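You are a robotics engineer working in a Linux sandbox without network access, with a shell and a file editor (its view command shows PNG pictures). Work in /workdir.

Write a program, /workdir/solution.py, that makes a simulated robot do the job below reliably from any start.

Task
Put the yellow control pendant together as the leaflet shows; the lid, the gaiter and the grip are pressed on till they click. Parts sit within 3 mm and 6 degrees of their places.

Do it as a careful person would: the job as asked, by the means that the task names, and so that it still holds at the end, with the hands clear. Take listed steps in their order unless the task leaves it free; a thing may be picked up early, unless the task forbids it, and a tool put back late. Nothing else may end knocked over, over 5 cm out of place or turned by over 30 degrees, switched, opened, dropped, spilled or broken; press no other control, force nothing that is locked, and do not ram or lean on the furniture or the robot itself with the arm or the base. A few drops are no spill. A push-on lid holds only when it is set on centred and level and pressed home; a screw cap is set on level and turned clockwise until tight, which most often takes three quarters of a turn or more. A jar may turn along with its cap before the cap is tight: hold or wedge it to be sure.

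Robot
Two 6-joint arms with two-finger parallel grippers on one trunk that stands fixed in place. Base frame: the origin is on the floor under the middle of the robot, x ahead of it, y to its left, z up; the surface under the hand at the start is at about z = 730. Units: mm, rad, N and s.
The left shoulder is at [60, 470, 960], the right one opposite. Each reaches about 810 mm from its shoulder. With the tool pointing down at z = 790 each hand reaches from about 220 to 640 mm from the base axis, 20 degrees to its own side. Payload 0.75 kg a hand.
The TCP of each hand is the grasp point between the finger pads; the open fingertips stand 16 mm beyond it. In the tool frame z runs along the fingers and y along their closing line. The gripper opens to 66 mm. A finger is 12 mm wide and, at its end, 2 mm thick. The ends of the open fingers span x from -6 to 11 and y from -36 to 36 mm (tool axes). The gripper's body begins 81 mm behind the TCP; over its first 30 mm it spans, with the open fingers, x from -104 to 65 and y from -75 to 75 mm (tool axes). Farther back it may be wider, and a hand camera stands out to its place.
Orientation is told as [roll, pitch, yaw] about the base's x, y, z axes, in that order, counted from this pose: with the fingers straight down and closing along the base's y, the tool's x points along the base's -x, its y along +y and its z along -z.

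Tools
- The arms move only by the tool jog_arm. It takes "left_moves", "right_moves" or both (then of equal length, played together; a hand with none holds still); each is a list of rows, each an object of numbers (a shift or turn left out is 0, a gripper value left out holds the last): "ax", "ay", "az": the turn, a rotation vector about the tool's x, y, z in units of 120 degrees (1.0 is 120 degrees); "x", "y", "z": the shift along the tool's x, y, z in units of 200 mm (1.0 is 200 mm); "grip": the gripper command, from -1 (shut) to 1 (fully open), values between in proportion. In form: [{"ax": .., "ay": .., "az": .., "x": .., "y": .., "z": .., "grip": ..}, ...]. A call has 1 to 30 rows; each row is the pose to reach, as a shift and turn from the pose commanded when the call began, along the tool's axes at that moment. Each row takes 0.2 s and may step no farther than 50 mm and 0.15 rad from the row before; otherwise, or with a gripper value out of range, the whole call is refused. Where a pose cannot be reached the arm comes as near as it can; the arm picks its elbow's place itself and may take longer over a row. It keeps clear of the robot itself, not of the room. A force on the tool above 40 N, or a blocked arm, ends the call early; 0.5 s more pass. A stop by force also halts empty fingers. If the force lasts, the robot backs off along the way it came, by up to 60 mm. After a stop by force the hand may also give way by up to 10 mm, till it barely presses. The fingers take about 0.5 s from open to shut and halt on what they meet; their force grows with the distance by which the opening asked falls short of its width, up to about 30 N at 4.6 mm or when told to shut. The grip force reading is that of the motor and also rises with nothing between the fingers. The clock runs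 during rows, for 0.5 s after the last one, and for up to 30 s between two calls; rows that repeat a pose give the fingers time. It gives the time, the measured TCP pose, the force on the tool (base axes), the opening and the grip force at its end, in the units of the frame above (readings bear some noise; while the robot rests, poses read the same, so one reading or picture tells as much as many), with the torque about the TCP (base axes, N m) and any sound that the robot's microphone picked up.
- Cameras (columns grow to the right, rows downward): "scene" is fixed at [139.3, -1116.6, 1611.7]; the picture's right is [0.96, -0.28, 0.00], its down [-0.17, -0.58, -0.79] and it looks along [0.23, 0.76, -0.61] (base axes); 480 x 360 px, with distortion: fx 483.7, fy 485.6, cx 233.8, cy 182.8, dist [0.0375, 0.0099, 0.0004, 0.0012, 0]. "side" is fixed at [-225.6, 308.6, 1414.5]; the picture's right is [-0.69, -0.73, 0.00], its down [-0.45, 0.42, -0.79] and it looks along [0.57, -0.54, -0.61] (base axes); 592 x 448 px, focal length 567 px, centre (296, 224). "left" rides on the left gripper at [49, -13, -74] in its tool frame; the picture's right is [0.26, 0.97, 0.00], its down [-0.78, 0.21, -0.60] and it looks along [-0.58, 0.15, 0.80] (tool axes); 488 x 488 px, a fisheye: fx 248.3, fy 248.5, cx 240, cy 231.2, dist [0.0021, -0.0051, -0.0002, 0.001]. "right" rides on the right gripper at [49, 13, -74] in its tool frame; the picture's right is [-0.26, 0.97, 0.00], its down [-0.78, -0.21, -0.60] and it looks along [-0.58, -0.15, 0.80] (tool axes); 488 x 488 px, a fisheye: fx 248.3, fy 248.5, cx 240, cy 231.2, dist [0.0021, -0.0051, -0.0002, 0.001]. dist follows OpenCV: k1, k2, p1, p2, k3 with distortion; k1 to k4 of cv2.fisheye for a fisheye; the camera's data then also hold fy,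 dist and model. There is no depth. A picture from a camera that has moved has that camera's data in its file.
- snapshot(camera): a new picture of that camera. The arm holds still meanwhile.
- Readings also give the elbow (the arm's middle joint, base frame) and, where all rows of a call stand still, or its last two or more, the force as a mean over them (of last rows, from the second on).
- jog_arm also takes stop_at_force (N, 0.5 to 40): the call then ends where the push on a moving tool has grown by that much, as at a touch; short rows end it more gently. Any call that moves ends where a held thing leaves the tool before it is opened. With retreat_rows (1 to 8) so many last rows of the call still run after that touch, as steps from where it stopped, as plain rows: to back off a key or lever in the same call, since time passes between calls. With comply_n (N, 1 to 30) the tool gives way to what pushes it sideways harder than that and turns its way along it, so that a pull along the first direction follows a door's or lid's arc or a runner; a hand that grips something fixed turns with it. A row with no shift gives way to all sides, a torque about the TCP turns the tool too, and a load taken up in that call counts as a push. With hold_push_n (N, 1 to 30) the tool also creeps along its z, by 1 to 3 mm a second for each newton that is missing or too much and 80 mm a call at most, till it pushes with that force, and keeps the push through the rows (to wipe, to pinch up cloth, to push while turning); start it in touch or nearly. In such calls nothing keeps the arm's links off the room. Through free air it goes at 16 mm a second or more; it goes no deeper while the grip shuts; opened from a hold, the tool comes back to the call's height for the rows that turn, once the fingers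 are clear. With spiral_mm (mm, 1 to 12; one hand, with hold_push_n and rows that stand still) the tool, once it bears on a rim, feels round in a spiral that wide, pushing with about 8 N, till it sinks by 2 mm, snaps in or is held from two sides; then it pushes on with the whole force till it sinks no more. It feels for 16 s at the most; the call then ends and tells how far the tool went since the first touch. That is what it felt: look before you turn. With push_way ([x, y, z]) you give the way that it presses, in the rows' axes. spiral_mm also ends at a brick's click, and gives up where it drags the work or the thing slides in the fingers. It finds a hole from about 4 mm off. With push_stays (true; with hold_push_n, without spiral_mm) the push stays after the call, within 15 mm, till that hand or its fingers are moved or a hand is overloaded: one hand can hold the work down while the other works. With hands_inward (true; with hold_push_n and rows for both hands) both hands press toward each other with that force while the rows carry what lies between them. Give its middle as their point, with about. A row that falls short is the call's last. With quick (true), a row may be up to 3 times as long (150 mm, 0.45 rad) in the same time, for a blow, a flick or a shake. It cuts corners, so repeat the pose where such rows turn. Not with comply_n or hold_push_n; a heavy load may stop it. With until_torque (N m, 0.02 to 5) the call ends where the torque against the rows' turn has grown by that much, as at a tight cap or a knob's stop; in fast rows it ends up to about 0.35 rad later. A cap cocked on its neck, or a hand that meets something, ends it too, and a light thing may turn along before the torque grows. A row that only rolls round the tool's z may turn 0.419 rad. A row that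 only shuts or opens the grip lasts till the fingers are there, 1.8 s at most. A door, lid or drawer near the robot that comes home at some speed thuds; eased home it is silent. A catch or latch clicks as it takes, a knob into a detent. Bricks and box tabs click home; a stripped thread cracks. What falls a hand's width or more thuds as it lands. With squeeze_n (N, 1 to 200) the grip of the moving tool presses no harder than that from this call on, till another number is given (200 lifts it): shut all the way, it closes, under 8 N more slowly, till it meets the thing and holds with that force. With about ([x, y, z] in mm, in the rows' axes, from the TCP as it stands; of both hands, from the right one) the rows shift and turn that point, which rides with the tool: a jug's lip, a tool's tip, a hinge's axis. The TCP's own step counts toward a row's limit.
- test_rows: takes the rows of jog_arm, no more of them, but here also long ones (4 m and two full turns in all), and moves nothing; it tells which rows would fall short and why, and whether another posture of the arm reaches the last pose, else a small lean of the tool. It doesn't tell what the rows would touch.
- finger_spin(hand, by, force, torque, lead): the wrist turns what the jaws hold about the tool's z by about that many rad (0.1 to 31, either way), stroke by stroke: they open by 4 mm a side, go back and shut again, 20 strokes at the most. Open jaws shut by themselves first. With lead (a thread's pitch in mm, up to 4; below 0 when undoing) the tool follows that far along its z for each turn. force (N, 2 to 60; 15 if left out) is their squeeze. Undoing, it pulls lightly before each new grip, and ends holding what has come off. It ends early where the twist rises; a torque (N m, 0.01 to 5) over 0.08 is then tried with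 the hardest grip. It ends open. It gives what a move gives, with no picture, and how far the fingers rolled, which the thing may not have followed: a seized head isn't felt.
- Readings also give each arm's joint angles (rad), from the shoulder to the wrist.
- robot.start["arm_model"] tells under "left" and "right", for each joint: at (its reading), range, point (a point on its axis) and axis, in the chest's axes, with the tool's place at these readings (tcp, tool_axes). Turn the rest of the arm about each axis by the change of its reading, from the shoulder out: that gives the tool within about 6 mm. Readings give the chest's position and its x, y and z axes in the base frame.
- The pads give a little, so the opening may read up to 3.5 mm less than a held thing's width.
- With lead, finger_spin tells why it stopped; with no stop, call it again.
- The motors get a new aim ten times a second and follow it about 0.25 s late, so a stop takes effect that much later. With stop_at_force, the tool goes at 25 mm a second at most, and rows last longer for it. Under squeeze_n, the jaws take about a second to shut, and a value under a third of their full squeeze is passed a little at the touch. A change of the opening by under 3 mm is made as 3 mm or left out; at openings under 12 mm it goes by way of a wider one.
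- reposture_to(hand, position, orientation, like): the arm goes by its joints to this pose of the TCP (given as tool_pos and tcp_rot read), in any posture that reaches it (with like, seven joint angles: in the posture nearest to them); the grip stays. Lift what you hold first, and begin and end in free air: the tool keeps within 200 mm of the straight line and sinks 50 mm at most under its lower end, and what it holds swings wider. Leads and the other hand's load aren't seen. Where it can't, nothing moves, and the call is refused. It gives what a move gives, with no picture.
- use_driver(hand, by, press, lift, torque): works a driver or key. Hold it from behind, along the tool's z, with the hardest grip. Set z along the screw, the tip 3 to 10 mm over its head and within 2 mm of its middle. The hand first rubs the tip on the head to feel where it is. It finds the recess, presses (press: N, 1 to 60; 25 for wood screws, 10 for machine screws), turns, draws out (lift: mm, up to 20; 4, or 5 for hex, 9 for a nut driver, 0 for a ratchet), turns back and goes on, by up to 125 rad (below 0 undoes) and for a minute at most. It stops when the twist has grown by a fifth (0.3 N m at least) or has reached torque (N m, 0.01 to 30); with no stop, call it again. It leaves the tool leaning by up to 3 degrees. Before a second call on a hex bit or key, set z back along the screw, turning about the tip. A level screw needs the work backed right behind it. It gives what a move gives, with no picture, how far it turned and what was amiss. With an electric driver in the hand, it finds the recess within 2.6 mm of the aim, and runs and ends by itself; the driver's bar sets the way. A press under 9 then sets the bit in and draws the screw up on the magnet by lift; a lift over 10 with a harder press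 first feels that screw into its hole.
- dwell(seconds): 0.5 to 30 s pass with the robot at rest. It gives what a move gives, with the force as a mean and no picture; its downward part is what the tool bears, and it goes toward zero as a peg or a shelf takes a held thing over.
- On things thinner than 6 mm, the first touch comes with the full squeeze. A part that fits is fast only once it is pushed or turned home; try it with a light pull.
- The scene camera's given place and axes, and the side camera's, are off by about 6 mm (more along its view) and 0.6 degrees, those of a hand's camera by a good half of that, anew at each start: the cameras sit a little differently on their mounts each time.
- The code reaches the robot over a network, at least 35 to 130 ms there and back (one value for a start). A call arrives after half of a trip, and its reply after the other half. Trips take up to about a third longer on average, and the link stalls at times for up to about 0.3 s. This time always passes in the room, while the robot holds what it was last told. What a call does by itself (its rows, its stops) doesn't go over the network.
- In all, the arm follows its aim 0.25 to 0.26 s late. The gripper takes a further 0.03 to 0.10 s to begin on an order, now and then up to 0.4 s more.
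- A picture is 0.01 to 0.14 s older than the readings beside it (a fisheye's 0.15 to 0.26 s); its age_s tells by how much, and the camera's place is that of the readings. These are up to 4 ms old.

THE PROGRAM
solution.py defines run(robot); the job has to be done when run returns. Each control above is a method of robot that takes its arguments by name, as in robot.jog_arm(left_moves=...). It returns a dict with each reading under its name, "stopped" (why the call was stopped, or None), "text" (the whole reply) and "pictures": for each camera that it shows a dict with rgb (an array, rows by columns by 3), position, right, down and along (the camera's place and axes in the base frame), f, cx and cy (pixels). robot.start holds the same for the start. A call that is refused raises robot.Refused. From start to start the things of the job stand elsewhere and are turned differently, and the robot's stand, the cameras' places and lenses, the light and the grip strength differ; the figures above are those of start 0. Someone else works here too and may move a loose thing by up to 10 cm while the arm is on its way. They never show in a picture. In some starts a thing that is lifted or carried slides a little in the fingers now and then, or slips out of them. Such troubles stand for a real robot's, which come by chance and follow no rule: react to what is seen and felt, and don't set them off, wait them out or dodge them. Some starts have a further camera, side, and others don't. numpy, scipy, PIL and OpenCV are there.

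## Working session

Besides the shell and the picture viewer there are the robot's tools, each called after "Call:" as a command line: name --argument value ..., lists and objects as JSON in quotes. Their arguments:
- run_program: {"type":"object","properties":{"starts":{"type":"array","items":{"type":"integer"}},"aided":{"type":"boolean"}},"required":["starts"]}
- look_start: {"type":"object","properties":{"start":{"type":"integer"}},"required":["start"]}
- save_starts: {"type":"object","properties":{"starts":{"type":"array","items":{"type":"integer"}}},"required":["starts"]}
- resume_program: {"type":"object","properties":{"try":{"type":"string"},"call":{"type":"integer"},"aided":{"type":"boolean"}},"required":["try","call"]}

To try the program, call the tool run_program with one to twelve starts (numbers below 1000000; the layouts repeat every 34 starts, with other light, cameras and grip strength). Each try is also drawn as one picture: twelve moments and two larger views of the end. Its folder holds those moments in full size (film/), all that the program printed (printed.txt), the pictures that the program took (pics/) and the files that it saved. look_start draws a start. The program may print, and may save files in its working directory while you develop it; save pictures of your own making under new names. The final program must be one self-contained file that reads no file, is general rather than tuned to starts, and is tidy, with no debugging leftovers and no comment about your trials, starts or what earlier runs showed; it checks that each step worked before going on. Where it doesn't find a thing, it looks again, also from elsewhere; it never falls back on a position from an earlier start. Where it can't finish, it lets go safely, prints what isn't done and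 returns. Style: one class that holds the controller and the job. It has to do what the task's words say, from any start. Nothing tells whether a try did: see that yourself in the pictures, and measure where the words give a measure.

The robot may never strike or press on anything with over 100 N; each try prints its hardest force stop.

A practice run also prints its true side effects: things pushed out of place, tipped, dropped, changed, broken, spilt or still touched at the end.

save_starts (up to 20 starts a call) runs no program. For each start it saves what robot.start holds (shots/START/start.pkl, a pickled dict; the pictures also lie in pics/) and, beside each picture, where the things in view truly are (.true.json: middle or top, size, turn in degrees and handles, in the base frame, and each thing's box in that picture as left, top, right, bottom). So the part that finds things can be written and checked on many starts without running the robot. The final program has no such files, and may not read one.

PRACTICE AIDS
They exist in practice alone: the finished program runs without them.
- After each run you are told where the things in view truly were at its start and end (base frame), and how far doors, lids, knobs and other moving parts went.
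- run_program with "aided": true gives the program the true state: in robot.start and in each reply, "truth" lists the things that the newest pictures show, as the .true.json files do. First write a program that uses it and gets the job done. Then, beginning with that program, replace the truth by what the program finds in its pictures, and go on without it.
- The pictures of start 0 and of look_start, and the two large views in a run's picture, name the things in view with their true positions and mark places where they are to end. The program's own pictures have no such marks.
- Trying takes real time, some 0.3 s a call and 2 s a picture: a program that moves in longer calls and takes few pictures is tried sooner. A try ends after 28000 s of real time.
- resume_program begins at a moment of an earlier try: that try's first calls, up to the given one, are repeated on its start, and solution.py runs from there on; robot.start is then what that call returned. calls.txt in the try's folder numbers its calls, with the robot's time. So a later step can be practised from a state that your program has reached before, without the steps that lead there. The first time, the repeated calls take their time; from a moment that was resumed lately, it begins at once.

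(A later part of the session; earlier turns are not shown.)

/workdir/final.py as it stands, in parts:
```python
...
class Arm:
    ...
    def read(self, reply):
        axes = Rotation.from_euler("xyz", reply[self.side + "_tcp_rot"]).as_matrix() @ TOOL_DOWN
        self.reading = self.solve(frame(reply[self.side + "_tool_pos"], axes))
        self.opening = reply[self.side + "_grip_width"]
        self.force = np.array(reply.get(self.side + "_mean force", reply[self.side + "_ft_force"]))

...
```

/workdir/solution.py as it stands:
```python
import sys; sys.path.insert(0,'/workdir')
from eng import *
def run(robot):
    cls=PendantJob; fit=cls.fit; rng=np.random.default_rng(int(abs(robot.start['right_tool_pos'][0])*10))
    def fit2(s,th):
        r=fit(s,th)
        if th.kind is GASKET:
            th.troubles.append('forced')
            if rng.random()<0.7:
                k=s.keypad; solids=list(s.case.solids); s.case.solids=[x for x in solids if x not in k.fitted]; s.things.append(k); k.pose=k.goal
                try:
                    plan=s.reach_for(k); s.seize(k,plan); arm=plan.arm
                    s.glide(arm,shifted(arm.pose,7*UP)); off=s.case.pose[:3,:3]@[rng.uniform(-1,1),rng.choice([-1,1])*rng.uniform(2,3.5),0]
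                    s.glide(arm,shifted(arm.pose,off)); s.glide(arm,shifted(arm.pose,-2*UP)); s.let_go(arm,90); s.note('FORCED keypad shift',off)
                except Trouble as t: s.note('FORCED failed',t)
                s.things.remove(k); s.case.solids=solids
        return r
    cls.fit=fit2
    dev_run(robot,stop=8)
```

```bash
cd /workdir && cat src/h_job.py
```

```text
    # ------------------------------------------------------------ handling parts

    def reach_for(self, thing):
        """Bring a hand over a part and see it from close by; gives the plan that holds good then.

        A part that seems out of reach is looked for anew, since a far view may have misplaced it.
        """
        surveyed = False
        for _ in range(6):
            if thing.pose is None:
                self.recover(thing)
            try:
                plan, planned = self.plan(thing), thing.pose
            except Trouble:
                thing.lose(thing.pose)
                raise
            if plan.spot is not None and not surveyed:
                surveyed = True
                if any(self.review(picture, thing, within=420) for picture in self.sweep([plan.spot[:2, 3]], 0)):
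                    continue
            arm, pose = plan.arm, planned @ plan.first_turn
            self.note('PLAN', thing.kind.name, arm.side, plan.cost, plan.hold.grasp.point, plan.hold.grasp.width, np.degrees(lean(pose @ plan.hold.pose @ frame(axes=TOOL_DOWN))), None if plan.spot is None else (plan.spot[:2, 3], round(np.degrees(lean(plan.last_turn)))))
            self.make_way(arm)
            tool = pose @ plan.hold.pose
            self.travel(arm, shifted(tool, self.headroom(tool, OPEN, thing.top(pose, plan.hold.grasp) + 25, 9) * UP), grip=OPEN)
            picture = self.look(arm)
            if not self.locate(thing, picture, spread=tuple(np.maximum(thing.kind.spread, CLOSE_UP))):
                thing.lose(planned)
            elif not self.review(picture, thing) and not differ(planned, thing.pose, 12, 0.25):
                return plan
        raise Trouble(f"the {thing.kind.name} was not found")

    def sink(self, arm, target):
        """Go straight down to a pose, and ease off if something is in the way; gives the distance that is left."""
        free = arm.force[2]
        for _ in range(2):
            self.slide(arm, (target - arm.pose)[:3, 3] * UP)
            short = (arm.pose - target)[2, 3]
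            self.note('at grasp', (arm.pose - target)[:3, 3], arm.force)
            if arm.force[2] > free + 2.2:
                self.slide(arm, max(short, 0.5) * UP)
                break
            if short < 0.9:
                break
        return short

    def touch(self, arm, expected):
        """Go down till the fingertips bear on something at about some pose; gives by how much higher that is."""
        free = max(arm.force[2], 0)
        for stride in ((arm.pose - expected)[2, 3], 1.5, 1.5, 1.5, 1.5, 1.5):
            self.slide(arm, -stride * UP)
            self.note('touch', (arm.pose - expected)[:3, 3], arm.force)
            if arm.force[2] > free + BEARING:
                break
        return (arm.pose - expected)[2, 3]

    def squash(self, arm, gasket):
        """Ease the gasket up till it gives between the fingers; if it is snagged and gave only in the air, it would fall."""
        start = arm.pose
        for _ in range(14):
            if arm.opening < 32 or (arm.pose - start)[2, 3] > 4:
                break
            self.slide(arm, 1.5 * UP)
            self.note('squash', (arm.pose - start)[:3, 3], arm.opening)
        if arm.opening >= 32:
            gasket.snagged = True
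            self.glide(arm, start)
        return 15 < arm.opening and not gasket.snagged

    def close_on(self, thing, plan, pose):
        """Shut the fingers on a part and give the pose that it has; for a gasket that lies flat, they first feel for the table."""
        arm, kind, grasp = plan.arm, thing.kind, plan.hold.grasp
        tool, top, opening = pose @ plan.hold.pose, thing.top(pose, grasp), grasp.width + 2 * plan.margin
        ready = self.headroom(tool, opening, min(top, 14) + 3, 2.5)
        self.grip(arm, opening, squeeze_n=200)
        self.glide(arm, shifted(tool, (ready + 6) * UP))
        self.settle(arm, shifted(tool, ready * UP), near=min(1.2, plan.margin / 2), square=0.02)
        if kind is GASKET and apply(pose, grasp.point)[2] < TABLE_HEIGHT + 6:
            short = self.touch(arm, shifted(tool, -0.5 * UP))
            pose = shifted(pose, short * UP)
            self.slide(arm, 1.5 * UP)
        else:
            short = self.sink(arm, shifted(tool, -(3 if kind is GASKET and plan.spot is not None else 0.4 + thing.deeper) * UP))
        held = short < 4.5 and self.grip(arm, 0, squeeze_n=kind.squeeze) and 0.35 * grasp.width < arm.opening < grasp.width + 2
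        if held and kind is GASKET and grasp.seats and norm((pose - thing.goal)[:2, 3]) > 25:
            held = self.squash(arm, thing)
        if not held:
            self.note('BAD GRASP', arm.opening)
            thing.deeper += 1.5 if arm.opening < 0.35 * grasp.width else -1.5 * (kind is GAITER)
            self.grip(arm, opening + 3)
            self.glide(arm, shifted(tool, (max(top, ready) + 15) * UP))
            raise Trouble(f"the fingers got no good hold of the {kind.name}")
        self.note('closed', arm.opening, self.reply[arm.side + '_grasp_force'], (arm.pose - tool)[:3, 3], arm.force)
        return pose

    def seize(self, thing, plan):
        """Make a part the load of a hand, where it lies; gives the pose that it has."""
        arm, grasp, nominal, self.clicked = plan.arm, plan.hold.grasp, inverse(plan.hold.pose), False
        pose = self.close_on(thing, plan, thing.pose @ plan.first_turn)
        off = apply(inverse(arm.pose) @ pose, grasp.point) - apply(nominal, grasp.point)
        arm.load, thing.pose = Load(thing, shifted(nominal, off * [1, 0, 1]), grasp.width, plan.last_turn), None
        return pose

    def take(self, thing, plan):
        """Pick a part up and see how it sits in the fingers."""
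        arm = plan.arm
        try:
            tool = self.seize(thing, plan) @ plan.hold.pose
            heights = (2, 4) if self.threaded(arm) else (3, 12, 30)
            self.follow(arm, [arm.nearest(shifted(tool, height * UP)) for height in heights])
            if not self.see_load(arm, self.look(arm)):
                raise Trouble(f"the {thing.kind.name} does not sit well in the fingers")
        except Trouble:
            thing.distrust(plan.hold)
            raise
        thing.snagged = False

    def way_out(self, lid, plan):
        """How far the lid can be slid out from beside the stand, where the hand has room only to hold its short neck."""
        scene = self.scene(lid)

        def free(out):
            pose = shifted(lid.pose, [out, 0, 0])
            return (clearance(apply(pose, LID.bulk), scene) > 6
                    and self.pose_cost(plan.arm, pose @ plan.hold.pose, plan.hold.grasp.width + 7, 25, scene) < np.inf)

        if plan.hold.grasp not in NECKS or lid.pose[2, 3] > TABLE_HEIGHT + 4:
            return 0
        return max(takewhile(free, np.arange(15, STAND_FRONT + 115 - lid.pose[0, 3], 5)), default=0)

    def draw_out(self, lid, plan, out):
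        """Slide the lid over the table to where it can be taken by its sides."""
        tool = self.seize(lid, plan) @ plan.hold.pose
        self.glide(plan.arm, shifted(tool, [out, 0, 0]))
        self.note('drawn', out, (plan.arm.pose - tool)[:3, 3], plan.arm.force, plan.arm.opening)
        self.let_go(plan.arm, 30)

    def let_go(self, arm, rise):
        """Open a little and go straight up."""
        load, arm.load = arm.load, None
        load.thing.pose = load.thing.released = arm.pose @ load.pose
        self.grip(arm, min(OPEN, max(load.width, arm.opening) + 7))
        self.glide(arm, shifted(arm.pose, rise * UP))

    def set_aside(self, arm, spot):
        """Stand the held part on the table."""
        thing = arm.load.thing

        def tool(height):
            return shifted(spot, height * UP) @ inverse(arm.load.pose)

        self.travel(arm, tool(25))
        picture = self.look(arm)
        self.see_load(arm, picture)
        if self.review(picture) and clearance(apply(spot, thing.kind.bulk), self.scene()) < 8:
            raise Trouble(f"the place for the {thing.kind.name} is taken")
        self.settle(arm, tool(8), near=2, square=0.02)
        lowest = min(TABLE_HEIGHT, apply(tool(0), finger_points(round(arm.opening)))[:, 2].min() + 1)
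        self.slide(arm, (tool(TABLE_HEIGHT - lowest - 1.5) - arm.pose)[:3, 3] * UP)
        self.note('aside', (arm.pose - tool(0))[:3, 3], arm.force)
        self.let_go(arm, thing.kind.height + 15)
        thing.pose = frame([*thing.pose[:2, 3], TABLE_HEIGHT], yaw=heading(thing.pose))
        if lean(spot) > 0.1:
            thing.lose(spot)

    def lay_down(self, arm):
        """Lower the held part right where it is, till it bears on something, and let go."""
        thing = arm.load.thing
        self.slide(arm, (TABLE_HEIGHT - arm.load.points(arm.pose)[:, 2].min()) * UP, stop_at_force=15)
        self.let_go(arm, thing.kind.height + 15)
        thing.lose(arm.pose)

    def put_down(self, arm):
        """Get rid of a held part safely, at the best free spot."""
        load, thing = arm.load, arm.load.thing
        if self.threaded(arm):
            return self.let_go(arm, thing.kind.arrival)
        held = arm.pose @ load.pose
        self.take_stock()
        rests, scene = thing.kind.turns if lean(held) < 0.9 else thing.kind.laid_like(held), self.scene()
        poses = [spot @ rest for spot in islice(self.free_spots(thing, scene), 80) for rest in rests]
        ease, pose = best_of((-self.pose_cost(arm, pose @ inverse(load.pose), load.width + 6, 25, scene), pose) for pose in poses)
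        if pose is None or ease == -np.inf:
            return self.lay_down(arm)
        self.set_aside(arm, pose)
        return thing.lose(arm.pose)

    @staticmethod
    def over_seat(arm, height):
        """The tool's pose that holds its part at some height above the seat."""
        return shifted(arm.load.thing.goal @ arm.load.turn, height * UP) @ inverse(arm.load.pose)

    @staticmethod
    def miss(arm):
        """How far the held part is from its seat."""
        return (arm.pose @ arm.load.pose - arm.load.thing.goal)[:3, 3]

    def threaded(self, arm):
        """Whether the hand holds the gasket by its sides round the stick; lifted off again, it would buckle and fall."""
        return arm.load.thing.kind is GASKET and arm.load.width > 50 and np.all(np.abs(self.miss(arm)) < (25, 25, 60))

    def see_work(self, arm):
        """See how the held part and the case stand to each other now."""
        picture, before, load = self.look(arm), self.case.pose, arm.load
        seen = self.see_load(arm, picture)
        if not self.locate(self.case, picture) or differ(before, self.case.pose, 8, 0.08):
            self.surprise = before[:2, 3]
            raise Trouble("the case is not where it was")
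        if not seen or arm.opening < 0.6 * load.width and load.thing.kind is not GASKET:
            raise Trouble(f"the {load.thing.kind.name} has slid too far in the fingers")

    def glance(self, arm):
        """Update the held part and the case from a picture, where it shows them well."""
        picture = self.look(arm)
        self.see_load(arm, picture)
        agreement, pose = self.refit(self.case, picture, self.case.pose)
        self.note('glance', agreement, gap(self.case.pose, pose) * [1, 1, 1, 1e3, 1e3, 1e3])
        if agreement > 0.45 and not differ(pose, self.case.pose, 4, 0.03):
            self.case.pose = pose

    def line_up(self, arm):
        """Bring the held part exactly over its seat."""
        hover = arm.load.thing.kind.hover
        self.glide(arm, self.over_seat(arm, hover + 6))
        self.settle(arm, self.over_seat(arm, hover), near=1.5)
        self.see_work(arm)
        for _ in range(6):
            error = gap(arm.pose, self.over_seat(arm, hover))
            if norm(self.miss(arm)[:2]) < 0.5 and norm(error[3:]) < 0.012:
                break
            self.correct(arm, arm.pose @ step(0.8 * error))
        self.note('lined up', self.miss(arm), gap(arm.pose, self.over_seat(arm, 0))[3:] * 1e3)

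    def trimmed(self, arm, aim, slack=0.9):
        """A commanded pose in which the wrist makes up for what the held part is off its seat sideways, unless that is resisted."""
        off, kind = self.miss(arm) * [1, 1, 0], arm.load.thing.kind
        twist = turn_vector(self.over_seat(arm, 0) @ inverse(arm.pose))[2] * (kind.symmetry != ROUND)
        if self.miss(arm)[2] < kind.guided or arm.force @ unit(off) > min(4, kind.squeeze / 2):
            return aim
        return arm.rocked(aim, -unit(off) * min(0.7 * norm(off), 2) * (norm(off) > slack), twist * (abs(twist) > 0.004))

    def feel_down(self, arm):
        """Go down in small steps, and rub the part to and fro where it catches; tells whether it got to its seat."""
        kind, held, rubs, waits = arm.load.thing.kind, arm.load.pose, 0, 0
        for _ in range(90):
            height = self.miss(arm)[2]
            if height < kind.drop - 0.5:
                return True
            if arm.force[2] < BEARING + 0.7 + 0.2 * rubs:
                stride = 0.7 if arm.force[2] > BEARING else 3.0 if 7 < height < kind.entry - 6 else 1.1
                if height > kind.entry - 0.5 and norm(self.miss(arm)[:2]) > 0.6 and waits < 8:
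                    stride, waits = 0, waits + 1
                if not self.jog(arm, [self.trimmed(arm, self.shifted_aim(arm, -stride * UP), 0.9 if stride else 0)] * 2):
                    break
                self.note('step', stride, self.miss(arm), arm.force, arm.opening, turn_vector(self.over_seat(arm, 0) @ inverse(arm.pose)) * 1e3)
                if height - self.miss(arm)[2] > 0.5 * stride or arm.force[2] < BEARING:
                    continue
            if self.miss(arm)[2] < kind.drop + ((3.2 if kind is GAITER else 4) + 0.12 * rubs if kind.clicks else 1 + 0.25 * rubs):
                return True
            self.glance(arm)
            if rubs == len(kind.rubs) or arm.force[2] > 20 or differ(held, arm.load.pose, 4, 0.12):
                break
            if not self.wiggle(arm, self.trimmed(arm, arm.forward(arm.aim)), min(kind.rubs[rubs], kind.squeeze * 0.6)):
                break
            rubs += 1
            self.note('wiggle', rubs, self.miss(arm), arm.force, arm.opening)
        return False

    def press_home(self, arm):
        """Press the held part on till it clicks; while it won't, rub it about, and at last press harder."""
        self.grip(arm, 0, squeeze_n=200)
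        for rub, forces in ((0, PRESSES[:-1]), (RUBS[0], PRESSES[:-1]), (RUBS[1], PRESSES)):
            if rub:
                self.wiggle(arm, self.trimmed(arm, arm.forward(arm.aim)), rub)
                self.note('rubbed', self.miss(arm), arm.force)
            if self.clicked or self.press(arm, forces):
                return True
        return False

    def press_on(self, arm, on_top):
        """Set the empty fingertips on a part, at about some pose of the tool, and press till it clicks."""
        self.clicked = False
        self.settle(arm, shifted(on_top, 5 * UP), near=1.5, square=0.03)
        self.touch(arm, on_top)
        self.press(arm, PRESSES)
        self.glide(arm, shifted(on_top, LID.arrival * UP))

    def press_lid(self, arm):
        """Let go of the lid and press it home from above, since fingers that hold its rim would bear on the gasket."""
        rise = LID_FACE - apply(inverse(arm.load.pose), finger_points(round(arm.opening)))[:, 2].min()
        on_top = shifted(arm.pose, rise * UP)
        self.let_go(arm, rise + 9)
        self.grip(arm, 38)
        self.press_on(arm, on_top)

    def lower(self, arm):
        """Ease the held part into its seat, and press it home if it is the gaiter or the grip; tells whether that worked."""
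        kind, self.clicked = arm.load.thing.kind, False
        for height in (40, kind.entry + 8, kind.entry + 2):
            if self.miss(arm)[2] > height + 1.5:
                self.slide(arm, height * UP - self.miss(arm) * [0.6, 0.6, 1])
                self.note('down', height, self.miss(arm), arm.force, arm.opening)
            if kind in (GASKET, GAITER) and height == kind.entry + 8 or abs(arm.opening - arm.load.seen_at) > 0.4 * arm.load.width:
                self.see_work(arm)
        if not self.feel_down(arm):
            return False
        if kind.clicks:
            return self.clicked or kind is LID or self.press_home(arm)
        self.see_load(arm, self.look(arm))
        self.note('end', self.miss(arm))
        return self.miss(arm)[2] < kind.drop + 4

    def insert(self, thing, plan):
        """Bring the held part to its seat and let go of it there."""
        arm, kind = plan.arm, thing.kind
        if self.threaded(arm):
            arm.load.turn = inverse(thing.goal) @ kind.turned_like(thing.goal, arm.pose @ arm.load.pose)
            self.glide(arm, self.over_seat(arm, kind.entry + 3))
        else:
            across = self.case.pose[:3, 1] * np.sign(self.case.pose[:3, 1] @ (arm.shoulder - self.case.pose[:3, 3]))
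            self.travel(arm, shifted(self.over_seat(arm, kind.arrival), across * (70 if kind is LID else 0)))
            self.see_work(arm)
            if kind is LID:
                self.glide(arm, self.over_seat(arm, kind.arrival))
        for probe in kind.probes:
            thing.probe = probe
            if differ(arm.load.pose, inverse(plan.hold.pose), 4, 0.1):
                if self.pose_cost(arm, self.over_seat(arm, kind.drop + 1), arm.load.width + 1, 15, self.scene()) == np.inf:
                    raise Trouble(f"the {kind.name} has slid too far in the fingers")
            if not self.threaded(arm):
                self.line_up(arm)
            if self.lower(arm) or self.threaded(arm):
                return self.press_lid(arm) if kind is LID and not self.clicked else self.let_go(arm, kind.arrival + 10)
        thing.distrust(plan.hold)
        raise Trouble(f"the {kind.name} does not go into its seat")

    def seated(self, thing):
        near = thing.kind.apart(thing.pose, thing.goal) < (10 if thing.kind.clicks else thing.kind.tolerance)
        return near and (self.clicked or not thing.kind.clicks)

    def check_seat(self, arm, thing):
        """See that a part has stayed in its seat, from more sides if in doubt, and from then on count it as a piece of the case."""
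        kind, pictures, agreement = thing.kind, [], 0.0
        self.grip(arm, OPEN)
        for view in (None, *SEAT_VIEWS):
            picture, before = self.view(arm, thing.goal[:3, 3], *view) if view else self.look(arm), self.case.pose
            if picture and self.locate(self.case, picture):
                for earlier in pictures:
                    earlier.pose = self.case.pose @ inverse(before) @ earlier.pose
                pictures.append(picture)
                agreement = self.see_on_work(thing, pictures)
                if len(pictures) == 3 or agreement > 0.7 and kind not in (KEYPAD, GASKET) and kind.apart(thing.pose, thing.goal) < 2:
                    break
        if agreement < 0.25:
            thing.lose(thing.goal)
            raise Trouble(f"the {kind.name} is not seen in its seat")
        if not self.seated(thing) or agreement < thing.proof:
            thing.proof -= 0.1
            raise Trouble(f"the {kind.name} lies askew")
        if kind is BOARD:
            thing.seat = thing.seat @ step(gap(thing.goal, thing.pose).clip(-0.9, 0.9) * [1, 1, 0, 0, 0, 1])
        thing.fitted = [Moved(solid, inverse(self.case.pose) @ thing.goal) for solid in thing.solids]
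        self.case.solids += thing.fitted
        self.things.remove(thing)

    def check_again(self, part):
        """See that a fitted part has not been knocked out of its seat, and fit it anew if it has."""
        self.case.solids, part.pose = [solid for solid in self.case.solids if solid not in part.fitted], part.goal
        self.things.append(part)
        try:
            self.check_seat(self.right, part)
        except Trouble:
            self.note('TROUBLE on second look', self.versus(part))
            self.fit(part)

    def fit(self, thing):
        """Take a part to its seat, by way of a better spot on the table if need be."""
        troubles = thing.troubles = []
        for _ in range(20):
            try:
                for arm in self.arms:
                    if arm.load:
                        self.put_down(arm)
                self.take_stock()
                if thing.pose is None:
                    self.recover(thing)
                    if self.seated(thing):
                        return self.check_seat(self.right, thing)
                plan = self.reach_for(thing)
                if out := self.way_out(thing, plan):
                    self.draw_out(thing, plan, out)
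                    continue
                self.take(thing, plan)
                if plan.spot is None:
                    self.insert(thing, plan)
                    return self.check_seat(plan.arm, thing)
                self.set_aside(plan.arm, plan.spot @ plan.last_turn)
            except Trouble as trouble:
                self.note('TROUBLE', trouble, self.versus(thing))
                troubles.append(str(trouble))
                if troubles.count(str(trouble)) > (1 if "found" in str(trouble) else 6):
                    break
        raise Trouble(", ".join(dict.fromkeys(troubles)) or f"the {thing.kind.name} could not be brought to its seat")

    def press_top(self, part):
        """Press on a part that is in its seat."""
        arm, top, before = self.right, TOPS[part.kind], self.case.pose
        ways = self.ways(arm, part.kind.turns, shifted(part.goal, 5 * UP), top.holds(), self.scene(), 65, (0,))
        if not ways:
            raise Trouble(f"the top of the {part.kind.name} is out of reach")
        hold = min(ways, key=lambda hold: hold.cost + ways[hold][0])
        tool = ways[hold][1] @ hold.pose
        self.travel(arm, shifted(part.goal @ tool, 70 * UP), grip=OPEN)
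        if self.locate(self.case, self.look(arm)) and not differ(before, self.case.pose, 8, 0.08):
            self.grip(arm, top.width)
            self.glide(arm, shifted(part.goal @ tool, 12 * UP))
            self.press_on(arm, part.goal @ tool)

    def make_fast(self):
        """See to it that all catches hold, since one may have been heard to pop open again."""
        catches = sum(part.kind.clicks for part in self.parts)
        for part in [part for part in self.parts if part.kind in TOPS] * 2:
            if self.catches < catches:
                self.note('MAKE FAST', self.catches, part.kind.name)
                self.press_top(part)
        if self.catches < catches:
            raise Trouble("a part that had clicked has come loose again")

    def withdraw(self):
        """Leave the hands empty and clear of the work."""
        for arm in self.arms:
            for action in (self.put_down, self.lay_down, self.park):
                try:
                    if arm.load or action == self.park:
                        action(arm)
                except Trouble as trouble:
                    print(f"While withdrawing: {trouble}.")

    def run(self):
        try:
            self.get_ready()
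            for part in self.parts:
                self.fit(part)
                if part.kind is GASKET and part.troubles:
                    self.check_again(self.keypad)
            self.make_fast()
            print("The pendant is put together.")
        except Trouble as trouble:
            loose = [part.kind.name for part in self.parts if part in self.things]
            print(f"Stopped: {trouble}." + f" Not fitted: {', '.join(loose)}." * bool(loose))
        self.withdraw()
```

```bash
cd /workdir && sed -i 's/thing.proof -= 0.1$/thing.proof -= 0.03/' src/h_job.py && grep -n "proof -=" src/h_job.py && python build.py && cp final.py solution.py && cp -r src src_b069 && wc -l final.py && python -m pyflakes final.py 2>&1 | head; python -c "import ast;ast.parse(open('solution.py').read())"; grep -n "note(\|# dev\|truth\|open(" solution.py | head
```

```text
359:            thing.proof -= 0.03
unused arg outer_edges eye
2164 lines; >130: 19 >140: []
2164 final.py
python3.13: No module named pyflakes
```

Call:
run_program --starts '[513,514,515,516,517,518,519,520,521,522,523,524]'

```text
start 513: the program ran to its end; ended at 1002 s after 612 calls; force stops 0; side effects: none; picture: runs/069_start513/film.png
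truly, at the start (base frame, mm): pendant case middle [397.0, -133.0, 754.0], turned 79.0 degrees; slot grommet middle [232.0, -75.0, 739.0], turned 63.0 degrees; damper ring middle [543.0, -108.0, 736.0], turned -109.0 degrees; slot grommet middle [370.0, -303.0, 739.0], turned 173.0 degrees; damper ring middle [249.0, -380.0, 736.0], turned -106.0 degrees; joystick board middle [408.0, 211.0, 780.0], turned 90.0 degrees; rubber keypad middle [499.0, -441.0, 744.0], turned 5.0 degrees; lid gasket middle [477.0, 165.0, 744.0], turned -88.0 degrees; clamp collar middle [273.0, -214.0, 734.0], turned -78.0 degrees; pendant lid middle [263.0, 131.0, 738.0], turned -69.0 degrees; stick gaiter middle [507.0, -233.0, 747.0], turned 98.0 degrees; stick grip middle [456.0, -361.0, 743.0], turned 155.0 degrees; wooden board rest middle [439.0, 163.0, 736.0], turned -88.0 degrees; pendant leaflet middle [708.0, -39.0, 863.0], turned -103.0 degrees
truly, at the end (base frame, mm): pendant case middle [397.0, -133.0, 754.0], turned 79.0 degrees; slot grommet middle [380.0, -222.0, 765.0], turned -101.0 degrees; damper ring middle [385.0, -194.0, 752.0], turned -172.0 degrees; slot grommet middle [414.0, -45.0, 765.0], turned 79.0 degrees; damper ring middle [409.0, -72.0, 752.0], turned 14.0 degrees; joystick board middle [397.0, -133.0, 795.0], turned 79.0 degrees; rubber keypad middle [393.0, -157.0, 774.0], turned 79.0 degrees; lid gasket middle [397.0, -133.0, 776.0], turned -101.0 degrees; clamp collar middle [403.0, -99.0, 791.0], turned -103.0 degrees; pendant lid middle [397.0, -133.0, 779.0], turned 79.0 degrees; stick gaiter middle [404.0, -99.0, 800.0], turned 77.0 degrees; stick grip middle [404.0, -98.0, 832.0], turned -120.0 degrees; wooden board rest middle [439.0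, 163.0, 736.0], turned -88.0 degrees
The pendant is put together.

start 514: the program ran to its end; ended at 1055 s after 624 calls; force stops 0; side effects: none; picture: runs/069_start514/film.png
truly, at the start (base frame, mm): pendant case middle [449.0, -123.0, 754.0], turned 113.0 degrees; slot grommet middle [247.0, -260.0, 739.0], turned 48.0 degrees; damper ring middle [306.0, -55.0, 736.0], turned 170.0 degrees; slot grommet middle [409.0, -381.0, 739.0], turned 22.0 degrees; damper ring middle [508.0, -398.0, 736.0], turned -25.0 degrees; joystick board middle [476.0, 271.0, 773.0], turned -96.0 degrees; rubber keypad middle [397.0, -326.0, 744.0], turned -170.0 degrees; lid gasket middle [508.0, 151.0, 744.0], turned -115.0 degrees; clamp collar middle [333.0, -407.0, 734.0], turned -61.0 degrees; pendant lid middle [267.0, 94.0, 738.0], turned -94.0 degrees; stick gaiter middle [530.0, -313.0, 747.0], turned 83.0 degrees; stick grip middle [310.0, -98.0, 743.0], turned 42.0 degrees; wooden board rest middle [473.0, 167.0, 736.0], turned -115.0 degrees
truly, at the end (base frame, mm): pendant case middle [449.0, -123.0, 754.0], turned 113.0 degrees; slot grommet middle [413.0, -40.0, 765.0], turned -67.0 degrees; damper ring middle [424.0, -66.0, 752.0], turned -60.0 degrees; slot grommet middle [484.0, -206.0, 765.0], turned 113.0 degrees; damper ring middle [473.0, -180.0, 752.0], turned 76.0 degrees; joystick board middle [449.0, -123.0, 795.0], turned 113.0 degrees; rubber keypad middle [458.0, -145.0, 774.0], turned -67.0 degrees; lid gasket middle [449.0, -124.0, 776.0], turned -67.0 degrees; clamp collar middle [435.0, -91.0, 791.0], turned -122.0 degrees; pendant lid middle [449.0, -123.0, 779.0], turned 113.0 degrees; stick gaiter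 middle [435.0, -91.0, 800.0], turned -103.0 degrees; stick grip middle [435.0, -91.0, 832.0], turned 155.0 degrees; wooden board rest middle [474.0, 167.0, 736.0], turned -115.0 degrees; pendant leaflet middle [689.0, -213.0, 863.0], turned -86.0 degrees
The pendant is put together.

start 515: the program ran to its end; ended at 958 s after 575 calls; force stops 0; side effects: none; picture: runs/069_start515/film.png
truly, at the start (base frame, mm): pendant case middle [425.0, -109.0, 754.0], turned -84.0 degrees; slot grommet middle [248.0, -89.0, 739.0], turned -80.0 degrees; damper ring middle [530.0, -32.0, 736.0], turned 19.0 degrees; slot grommet middle [535.0, -402.0, 739.0], turned 159.0 degrees; damper ring middle [458.0, -336.0, 736.0], turned 106.0 degrees; joystick board middle [418.0, 246.0, 775.0], turned -110.0 degrees; rubber keypad middle [484.0, -285.0, 744.0], turned 82.0 degrees; lid gasket middle [491.0, 156.0, 744.0], turned -95.0 degrees; clamp collar middle [287.0, -282.0, 734.0], turned -159.0 degrees; pendant lid middle [272.0, 114.0, 738.0], turned -101.0 degrees; stick gaiter middle [281.0, -378.0, 747.0], turned 31.0 degrees; stick grip middle [361.0, -328.0, 743.0], turned -24.0 degrees; wooden board rest middle [453.0, 159.0, 736.0], turned -95.0 degrees; pendant leaflet middle [674.0, -130.0, 863.0], turned -87.0 degrees
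truly, at the end (base frame, mm): pendant case middle [425.0, -109.0, 754.0], turned -84.0 degrees; slot grommet middle [415.0, -20.0, 765.0], turned 96.0 degrees; damper ring middle [432.0, -171.0, 752.0], turned -47.0 degrees; slot grommet middle [434.0, -198.0, 765.0], turned 96.0 degrees; damper ring middle [418.0, -47.0, 752.0], turned 11.0 degrees; joystick board middle [424.0, -109.0, 795.0], turned -84.0 degrees; rubber keypad middle [422.0, -84.0, 774.0], turned -84.0 degrees; lid gasket middle [425.0, -109.0, 776.0], turned 96.0 degrees; clamp collar middle [428.0, -144.0, 791.0], turned 140.0 degrees; pendant lid middle [425.0, -109.0, 779.0], turned -84.0 degrees; stick gaiter middle [429.0, -144.0, 800.0], turned -17.0 degrees; stick grip middle [428.0, -143.0, 832.0], turned -102.0 degrees; wooden board rest middle [452.0, 159.0, 736.0], turned -95.0 degrees; pendant leaflet middle [674.0, -130.0, 863.0], turned -87.0 degrees
The pendant is put together.

start 516: the program ran to its end; ended at 973 s after 575 calls; force stops 0; side effects: none; picture: runs/069_start516/film.png
truly, at the start (base frame, mm): pendant case middle [431.0, -195.0, 754.0], turned 85.0 degrees; slot grommet middle [250.0, -368.0, 739.0], turned 121.0 degrees; damper ring middle [400.0, -361.0, 736.0], turned -55.0 degrees; slot grommet middle [222.0, -207.0, 739.0], turned 16.0 degrees; damper ring middle [265.0, -162.0, 736.0], turned 91.0 degrees; joystick board middle [357.0, 89.0, 779.0], turned -103.0 degrees; rubber keypad middle [461.0, -394.0, 744.0], turned 45.0 degrees; lid gasket middle [438.0, 70.0, 744.0], turned -103.0 degrees; clamp collar middle [203.0, -116.0, 734.0], turned 163.0 degrees; pendant lid middle [273.0, 95.0, 738.0], turned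 91.0 degrees; stick gaiter middle [324.0, -142.0, 747.0], turned 133.0 degrees; stick grip middle [237.0, -318.0, 743.0], turned -26.0 degrees; wooden board rest middle [401.0, 79.0, 736.0], turned -103.0 degrees; pendant leaflet middle [660.0, -205.0, 863.0], turned -76.0 degrees
truly, at the end (base frame, mm): pendant case middle [431.0, -195.0, 754.0], turned 85.0 degrees; slot grommet middle [423.0, -285.0, 765.0], turned 85.0 degrees; damper ring middle [437.0, -133.0, 752.0], turned -174.0 degrees; slot grommet middle [439.0, -106.0, 765.0], turned -95.0 degrees; damper ring middle [426.0, -257.0, 752.0], turned 116.0 degrees; joystick board middle [432.0, -195.0, 795.0], turned 85.0 degrees; rubber keypad middle [429.0, -220.0, 774.0], turned 85.0 degrees; lid gasket middle [431.0, -195.0, 776.0], turned 85.0 degrees; clamp collar middle [434.0, -160.0, 791.0], turned -97.0 degrees; pendant lid middle [431.0, -195.0, 779.0], turned 85.0 degrees; stick gaiter middle [434.0, -160.0, 800.0], turned -149.0 degrees; stick grip middle [435.0, -160.0, 832.0], turned 154.0 degrees; wooden board rest middle [399.0, 77.0, 736.0], turned -104.0 degrees; pendant leaflet middle [660.0, -205.0, 863.0], turned -76.0 degrees
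The pendant is put together.

start 517: the program ran to its end; ended at 1017 s after 597 calls; force stops 0; side effects: none; picture: runs/069_start517/film.png
truly, at the start (base frame, mm): pendant case middle [429.0, -76.0, 754.0], turned -4.0 degrees; slot grommet middle [350.0, -382.0, 739.0], turned -72.0 degrees; damper ring middle [449.0, -186.0, 736.0], turned 13.0 degrees; slot grommet middle [407.0, -417.0, 739.0], turned -112.0 degrees; damper ring middle [558.0, -213.0, 736.0], turned 148.0 degrees; joystick board middle [420.0, 123.0, 779.0], turned -97.0 degrees; rubber keypad middle [296.0, -266.0, 744.0], turned 75.0 degrees; lid gasket middle [503.0, 113.0, 744.0], turned -97.0 degrees; clamp collar middle [472.0, -402.0, 734.0], turned -170.0 degrees; pendant lid middle [309.0, 120.0, 738.0], turned -83.0 degrees; stick gaiter middle [510.0, -289.0, 747.0], turned 4.0 degrees; stick grip middle [501.0, -169.0, 743.0], turned -29.0 degrees; wooden board rest middle [465.0, 118.0, 736.0], turned -97.0 degrees; pendant leaflet middle [742.0, -140.0, 863.0], turned -85.0 degrees
truly, at the end (base frame, mm): pendant case middle [429.0, -77.0, 754.0], turned -5.0 degrees; slot grommet middle [339.0, -70.0, 765.0], turned -5.0 degrees; slot grommet middle [518.0, -84.0, 765.0], turned 175.0 degrees; damper ring middle [367.0, -72.0, 752.0], turned 78.0 degrees; joystick board middle [429.0, -77.0, 795.0], turned -5.0 degrees; rubber keypad middle [405.0, -75.0, 774.0], turned -5.0 degrees; lid gasket middle [429.0, -77.0, 776.0], turned -5.0 degrees; clamp collar middle [463.0, -80.0, 791.0], turned 91.0 degrees; pendant lid middle [429.0, -77.0, 779.0], turned -5.0 degrees; stick gaiter middle [464.0, -80.0, 800.0], turned -14.0 degrees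; stick grip middle [464.0, -80.0, 832.0], turned 176.0 degrees; wooden board rest middle [465.0, 118.0, 736.0], turned -97.0 degrees
The pendant is put together.

start 518: the program ran to its end; ended at 1070 s after 634 calls; force stops 0; side effects: none; picture: runs/069_start518/film.png
truly, at the start (base frame, mm): pendant case middle [482.0, -182.0, 754.0], turned -91.0 degrees; slot grommet middle [578.0, -265.0, 739.0], turned -47.0 degrees; damper ring middle [335.0, -304.0, 736.0], turned 8.0 degrees; slot grommet middle [286.0, -390.0, 739.0], turned -132.0 degrees; damper ring middle [601.0, -417.0, 736.0], turned 58.0 degrees; joystick board middle [475.0, 192.0, 775.0], turned -102.0 degrees; rubber keypad middle [379.0, -386.0, 744.0], turned -90.0 degrees; lid gasket middle [566.0, 107.0, 744.0], turned -89.0 degrees; clamp collar middle [309.0, -68.0, 734.0], turned -158.0 degrees; pendant lid middle [373.0, 94.0, 738.0], turned -95.0 degrees; stick gaiter middle [318.0, -199.0, 747.0], turned 102.0 degrees; stick grip middle [275.0, 26.0, 743.0], turned 114.0 degrees; wooden board rest middle [528.0, 107.0, 736.0], turned -89.0 degrees
truly, at the end (base frame, mm): pendant case middle [482.0, -182.0, 754.0], turned -91.0 degrees; slot grommet middle [484.0, -91.0, 765.0], turned -91.0 degrees; damper ring middle [482.0, -244.0, 752.0], turned -39.0 degrees; slot grommet middle [481.0, -271.0, 765.0], turned -91.0 degrees; damper ring middle [483.0, -119.0, 752.0], turned 72.0 degrees; joystick board middle [482.0, -181.0, 795.0], turned -91.0 degrees; rubber keypad middle [483.0, -157.0, 774.0], turned 89.0 degrees; lid gasket middle [482.0, -181.0, 776.0], turned 89.0 degrees; clamp collar middle [482.0, -217.0, 791.0], turned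 170.0 degrees; pendant lid middle [482.0, -182.0, 779.0], turned -91.0 degrees; stick gaiter middle [482.0, -217.0, 800.0], turned 125.0 degrees; stick grip middle [482.0, -216.0, 832.0], turned 10.0 degrees; wooden board rest middle [527.0, 107.0, 736.0], turned -89.0 degrees
The pendant is put together.

start 519: the program ran to its end; ended at 1130 s after 643 calls; force stops 0; side effects: none; picture: runs/069_start519/film.png
truly, at the start (base frame, mm): pendant case middle [420.0, -120.0, 754.0], turned -93.0 degrees; slot grommet middle [305.0, -92.0, 739.0], turned 56.0 degrees; damper ring middle [305.0, -226.0, 736.0], turned -5.0 degrees; slot grommet middle [420.0, -288.0, 739.0], turned 146.0 degrees; damper ring middle [532.0, -399.0, 736.0], turned -166.0 degrees; joystick board middle [400.0, 126.0, 779.0], turned -76.0 degrees; rubber keypad middle [412.0, -349.0, 744.0], turned -92.0 degrees; lid gasket middle [508.0, 139.0, 744.0], turned -88.0 degrees; clamp collar middle [256.0, -299.0, 734.0], turned 2.0 degrees; pendant lid middle [269.0, 81.0, 738.0], turned -102.0 degrees; stick gaiter middle [506.0, -297.0, 747.0], turned -117.0 degrees; stick grip middle [279.0, -152.0, 743.0], turned 17.0 degrees; wooden board rest middle [470.0, 138.0, 736.0], turned -88.0 degrees
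truly, at the end (base frame, mm): pendant case middle [420.0, -120.0, 754.0], turned -93.0 degrees; slot grommet middle [424.0, -30.0, 765.0], turned -93.0 degrees; damper ring middle [417.0, -182.0, 752.0], turned -74.0 degrees; slot grommet middle [416.0, -210.0, 765.0], turned -93.0 degrees; damper ring middle [423.0, -58.0, 752.0], turned -57.0 degrees; joystick board middle [419.0, -120.0, 795.0], turned -93.0 degrees; rubber keypad middle [421.0, -95.0, 774.0], turned 88.0 degrees; lid gasket middle [420.0, -120.0, 776.0], turned 87.0 degrees; clamp collar middle [417.0, -155.0, 791.0], turned 118.0 degrees; pendant lid middle [420.0, -120.0, 779.0], turned -92.0 degrees; stick gaiter middle [418.0, -155.0, 800.0], turned -40.0 degrees; stick grip middle [418.0, -155.0, 832.0], turned -90.0 degrees; wooden board rest middle [468.0, 138.0, 736.0], turned -88.0 degrees; pendant leaflet middle [672.0, -84.0, 863.0], turned -89.0 degrees
The pendant is put together.

start 520: the program ran to its end; ended at 1352 s after 768 calls; force stops 0; side effects: none; picture: runs/069_start520/film.png
truly, at the start (base frame, mm): pendant case middle [496.0, -130.0, 754.0], turned -87.0 degrees; slot grommet middle [491.0, -416.0, 739.0], turned 8.0 degrees; damper ring middle [599.0, -253.0, 736.0], turned -11.0 degrees; slot grommet middle [353.0, -221.0, 739.0], turned 49.0 degrees; damper ring middle [429.0, -342.0, 736.0], turned 112.0 degrees; joystick board middle [555.0, 231.0, 776.0], turned 69.0 degrees; rubber keypad middle [568.0, -380.0, 744.0], turned 6.0 degrees; lid gasket middle [655.0, 164.0, 744.0], turned -83.0 degrees; clamp collar middle [374.0, -145.0, 734.0], turned 104.0 degrees; pendant lid middle [366.0, 126.0, 738.0], turned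 65.0 degrees; stick gaiter middle [442.0, -286.0, 747.0], turned -168.0 degrees; stick grip middle [417.0, -394.0, 743.0], turned -29.0 degrees
truly, at the end (base frame, mm): pendant case middle [495.0, -130.0, 754.0], turned -87.0 degrees; slot grommet middle [499.0, -220.0, 765.0], turned 92.0 degrees; damper ring middle [499.0, -192.0, 752.0], turned -33.0 degrees; slot grommet middle [492.0, -40.0, 765.0], turned -87.0 degrees; damper ring middle [493.0, -68.0, 752.0], turned -139.0 degrees; joystick board middle [496.0, -130.0, 795.0], turned -88.0 degrees; rubber keypad middle [495.0, -105.0, 774.0], turned -88.0 degrees; lid gasket middle [496.0, -129.0, 776.0], turned -88.0 degrees; clamp collar middle [497.0, -165.0, 791.0], turned -62.0 degrees; pendant lid middle [495.0, -130.0, 779.0], turned -88.0 degrees; stick gaiter middle [497.0, -165.0, 800.0], turned 173.0 degrees; stick grip middle [497.0, -165.0, 832.0], turned -107.0 degrees; wooden board rest middle [616.0, 160.0, 736.0], turned -83.0 degrees
The pendant is put together.

start 521: the program ran to its end; ended at 1085 s after 632 calls; force stops 1, the hardest at 47 N; side effects: none; picture: runs/069_start521/film.png
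truly, at the start (base frame, mm): pendant case middle [452.0, -188.0, 754.0], turned -91.0 degrees; slot grommet middle [360.0, -189.0, 739.0], turned 47.0 degrees; damper ring middle [612.0, -239.0, 736.0], turned -137.0 degrees; slot grommet middle [551.0, -371.0, 739.0], turned -113.0 degrees; damper ring middle [480.0, -24.0, 736.0], turned -105.0 degrees; joystick board middle [471.0, 75.0, 779.0], turned -100.0 degrees; rubber keypad middle [583.0, -89.0, 744.0], turned 22.0 degrees; lid gasket middle [553.0, 60.0, 744.0], turned -100.0 degrees; clamp collar middle [309.0, -100.0, 734.0], turned 20.0 degrees; pendant lid middle [325.0, 115.0, 738.0], turned -87.0 degrees; stick gaiter middle [335.0, -450.0, 747.0], turned -114.0 degrees; stick grip middle [328.0, -362.0, 743.0], turned -15.0 degrees; wooden board rest middle [516.0, 67.0, 736.0], turned -100.0 degrees; pendant leaflet middle [752.0, -158.0, 863.0], turned -87.0 degrees
truly, at the end (base frame, mm): pendant case middle [452.0, -188.0, 754.0], turned -91.0 degrees; slot grommet middle [451.0, -278.0, 765.0], turned 89.0 degrees; damper ring middle [452.0, -250.0, 752.0], turned -176.0 degrees; slot grommet middle [453.0, -98.0, 765.0], turned 89.0 degrees; joystick board middle [452.0, -187.0, 795.0], turned -91.0 degrees; rubber keypad middle [453.0, -163.0, 774.0], turned -91.0 degrees; lid gasket middle [452.0, -188.0, 776.0], turned 89.0 degrees; clamp collar middle [452.0, -223.0, 791.0], turned -109.0 degrees; pendant lid middle [452.0, -188.0, 779.0], turned -91.0 degrees; stick gaiter middle [452.0, -223.0, 800.0], turned -101.0 degrees; stick grip middle [452.0, -222.0, 832.0], turned 140.0 degrees; wooden board rest middle [515.0, 67.0, 736.0], turned -100.0 degrees
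The pendant is put together.

start 522: the program ran to its end; ended at 1249 s after 710 calls; force stops 0; side effects: none; picture: runs/069_start522/film.png
truly, at the start (base frame, mm): pendant case middle [420.0, -160.0, 754.0], turned -90.0 degrees; slot grommet middle [415.0, -390.0, 739.0], turned -154.0 degrees; damper ring middle [275.0, -230.0, 736.0], turned -44.0 degrees; slot grommet middle [303.0, -357.0, 739.0], turned 94.0 degrees; damper ring middle [350.0, -309.0, 736.0], turned 138.0 degrees; joystick board middle [429.0, 151.0, 777.0], turned 101.0 degrees; rubber keypad middle [527.0, -231.0, 744.0], turned 114.0 degrees; lid gasket middle [516.0, 97.0, 744.0], turned -84.0 degrees; clamp collar middle [284.0, -114.0, 734.0], turned -155.0 degrees; pendant lid middle [271.0, 86.0, 738.0], turned -82.0 degrees; stick gaiter middle [528.0, -74.0, 747.0], turned -27.0 degrees; stick grip middle [377.0, -492.0, 743.0], turned -95.0 degrees; wooden board rest middle [478.0, 93.0, 736.0], turned -84.0 degrees
truly, at the end (base frame, mm): pendant case middle [420.0, -160.0, 754.0], turned -90.0 degrees; slot grommet middle [420.0, -250.0, 765.0], turned -90.0 degrees; damper ring middle [420.0, -98.0, 752.0], turned 107.0 degrees; slot grommet middle [420.0, -70.0, 765.0], turned -90.0 degrees; damper ring middle [420.0, -222.0, 752.0], turned 96.0 degrees; joystick board middle [420.0, -160.0, 795.0], turned -90.0 degrees; rubber keypad middle [420.0, -135.0, 774.0], turned -90.0 degrees; lid gasket middle [420.0, -160.0, 776.0], turned -90.0 degrees; clamp collar middle [419.0, -195.0, 791.0], turned 103.0 degrees; pendant lid middle [420.0, -160.0, 779.0], turned -90.0 degrees; stick gaiter middle [420.0, -195.0, 800.0], turned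 100.0 degrees; stick grip middle [420.0, -195.0, 832.0], turned 89.0 degrees; wooden board rest middle [479.0, 93.0, 736.0], turned -84.0 degrees; pendant leaflet middle [696.0, -204.0, 863.0], turned -83.0 degrees
The pendant is put together.

start 523: the program ran to its end; ended at 1230 s after 680 calls; force stops 0; side effects: none; picture: runs/069_start523/film.png
truly, at the start (base frame, mm): pendant case middle [520.0, -110.0, 754.0], turned -90.0 degrees; slot grommet middle [578.0, -262.0, 739.0], turned -165.0 degrees; damper ring middle [599.0, -24.0, 736.0], turned 25.0 degrees; slot grommet middle [333.0, -163.0, 739.0], turned -18.0 degrees; damper ring middle [399.0, -289.0, 736.0], turned 44.0 degrees; joystick board middle [452.0, 125.0, 779.0], turned -92.0 degrees; rubber keypad middle [592.0, -310.0, 744.0], turned -4.0 degrees; lid gasket middle [561.0, 142.0, 744.0], turned -90.0 degrees; clamp collar middle [395.0, -203.0, 734.0], turned -10.0 degrees; pendant lid middle [327.0, -9.0, 738.0], turned -92.0 degrees; stick gaiter middle [408.0, -423.0, 747.0], turned 1.0 degrees; stick grip middle [397.0, -20.0, 743.0], turned 17.0 degrees; wooden board rest middle [523.0, 142.0, 736.0], turned -90.0 degrees; pendant leaflet middle [735.0, -22.0, 863.0], turned -88.0 degrees
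truly, at the end (base frame, mm): pendant case middle [520.0, -110.0, 754.0], turned -90.0 degrees; slot grommet middle [520.0, -200.0, 765.0], turned -90.0 degrees; damper ring middle [520.0, -172.0, 752.0], turned -173.0 degrees; slot grommet middle [520.0, -20.0, 765.0], turned 90.0 degrees; damper ring middle [520.0, -48.0, 752.0], turned -29.0 degrees; joystick board middle [520.0, -110.0, 795.0], turned -90.0 degrees; rubber keypad middle [520.0, -84.0, 774.0], turned 90.0 degrees; lid gasket middle [520.0, -110.0, 776.0], turned -90.0 degrees; clamp collar middle [520.0, -145.0, 791.0], turned 137.0 degrees; pendant lid middle [520.0, -110.0, 779.0], turned -90.0 degrees; stick gaiter middle [520.0, -145.0, 800.0], turned -23.0 degrees; stick grip middle [520.0, -145.0, 832.0], turned -9.0 degrees; wooden board rest middle [523.0, 143.0, 736.0], turned -90.0 degrees
The pendant is put together.

start 524: the program ran to its end; ended at 1169 s after 659 calls; force stops 0; side effects: none; picture: runs/069_start524/film.png
truly, at the start (base frame, mm): pendant case middle [470.0, -160.0, 754.0], turned -90.0 degrees; slot grommet middle [313.0, -188.0, 739.0], turned -31.0 degrees; damper ring middle [468.0, -374.0, 736.0], turned 46.0 degrees; slot grommet middle [321.0, -324.0, 739.0], turned -114.0 degrees; damper ring middle [337.0, -398.0, 736.0], turned 162.0 degrees; joystick board middle [477.0, 116.0, 779.0], turned -97.0 degrees; rubber keypad middle [596.0, -431.0, 744.0], turned 30.0 degrees; lid gasket middle [537.0, 108.0, 744.0], turned -106.0 degrees; clamp collar middle [357.0, -63.0, 734.0], turned 51.0 degrees; pendant lid middle [349.0, 101.0, 738.0], turned -75.0 degrees; stick gaiter middle [574.0, -258.0, 747.0], turned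 -17.0 degrees; stick grip middle [592.0, -52.0, 743.0], turned -104.0 degrees; wooden board rest middle [500.0, 118.0, 736.0], turned -106.0 degrees
truly, at the end (base frame, mm): pendant case middle [470.0, -160.0, 754.0], turned -90.0 degrees; slot grommet middle [470.0, -70.0, 765.0], turned 90.0 degrees; slot grommet middle [469.0, -250.0, 765.0], turned -90.0 degrees; joystick board middle [470.0, -160.0, 795.0], turned -90.0 degrees; rubber keypad middle [470.0, -135.0, 774.0], turned 90.0 degrees; lid gasket middle [470.0, -161.0, 776.0], turned 90.0 degrees; clamp collar middle [469.0, -195.0, 791.0], turned 29.0 degrees; pendant lid middle [470.0, -160.0, 779.0], turned -90.0 degrees; stick gaiter middle [470.0, -195.0, 800.0], turned -142.0 degrees; stick grip middle [470.0, -195.0, 832.0], turned 117.0 degrees; wooden board rest middle [501.0, 118.0, 736.0], turned -106.0 degrees
The pendant is put together.
```

```bash
cd /workdir && cmp final.py solution.py && cat t57.py && ls runs/069_start524 && ls runs/069_start524/pics | wc -l && ls runs/069_start524/pics | head -80 && head -20 runs/069_start524/calls.txt
```

```text
from eng import *
import json,sys
from PIL import Image
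def raw(run,name):
    d=json.load(open(f'{run}/pics/{name}.json')); d['rgb']=np.array(Image.open(f'{run}/pics/{name}.png').convert('RGB')); return Picture(d)
if __name__=='__main__':
    run='runs/057_start380'; ims=[]
    for f in sorted(glob.glob(run+'/pics/*_right.png')):
        n=os.path.basename(f)[:-4]; p=raw(run,n); P=np.array([190,-333,739.]); u=p.project(P)
        if int(n[:3])>40 and p.shows(u) and norm(P-p.pose[:3,3])<420:
            im,_=crop(p,P,80,200); cv2.putText(im,n[:3]+' d%d'%norm(P-p.pose[:3,3]),(4,16),0,.5,(255,255,0),1); ims.append(im)
            print(n,p.pose[:3,3],u)
    dv.save('v/a.png',dv.tile(ims,7))
calls.txt
film
film.png
pics
printed.txt
solution.py
264
000_left.json
000_left.png
000_right.json
000_right.png
000_scene.json
000_scene.png
000_side.json
000_side.png
003_left.json
003_left.png
006_left.json
006_left.png
009_right.json
009_right.png
012_right.json
012_right.png
014_right.json
014_right.png
017_right.json
017_right.png
019_right.json
019_right.png
022_right.json
022_right.png
024_right.json
024_right.png
027_right.json
027_right.png
031_right.json
031_right.png
035_left.json
035_left.png
038_left.json
038_left.png
041_left.json
041_left.png
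043_left.json
043_left.png
046_left.json
046_left.png
050_right.json
050_right.png
052_right.json
052_right.png
055_right.json
055_right.png
057_right.json
057_right.png
060_right.json
060_right.png
071_right.json
071_right.png
073_right.json
073_right.png
079_right.json
079_right.png
089_right.json
089_right.png
104_right.json
104_right.png
108_right.json
108_right.png
112_right.json
112_right.png
114_right.json
114_right.png
123_right.json
123_right.png
126_right.json
126_right.png
131_right.json
131_right.png
141_right.json
141_right.png
144_right.json
144_right.png
147_right.json
147_right.png
161_right.json
161_right.png
1 3.4 s jog_arm
2 4.8 s jog_arm
3 4.8 s snapshot
4 6.3 s jog_arm
5 6.4 s snapshot
6 8.9 s jog_arm
7 10.3 s jog_arm
8 10.3 s snapshot
9 11.8 s jog_arm
10 11.8 s snapshot
11 14.1 s jog_arm
12 14.2 s snapshot
13 17.1 s jog_arm
14 17.1 s snapshot
15 21.2 s jog_arm
16 21.2 s snapshot
17 24.5 s jog_arm
18 24.5 s snapshot
19 29.0 s jog_arm
20 29.1 s snapshot
```

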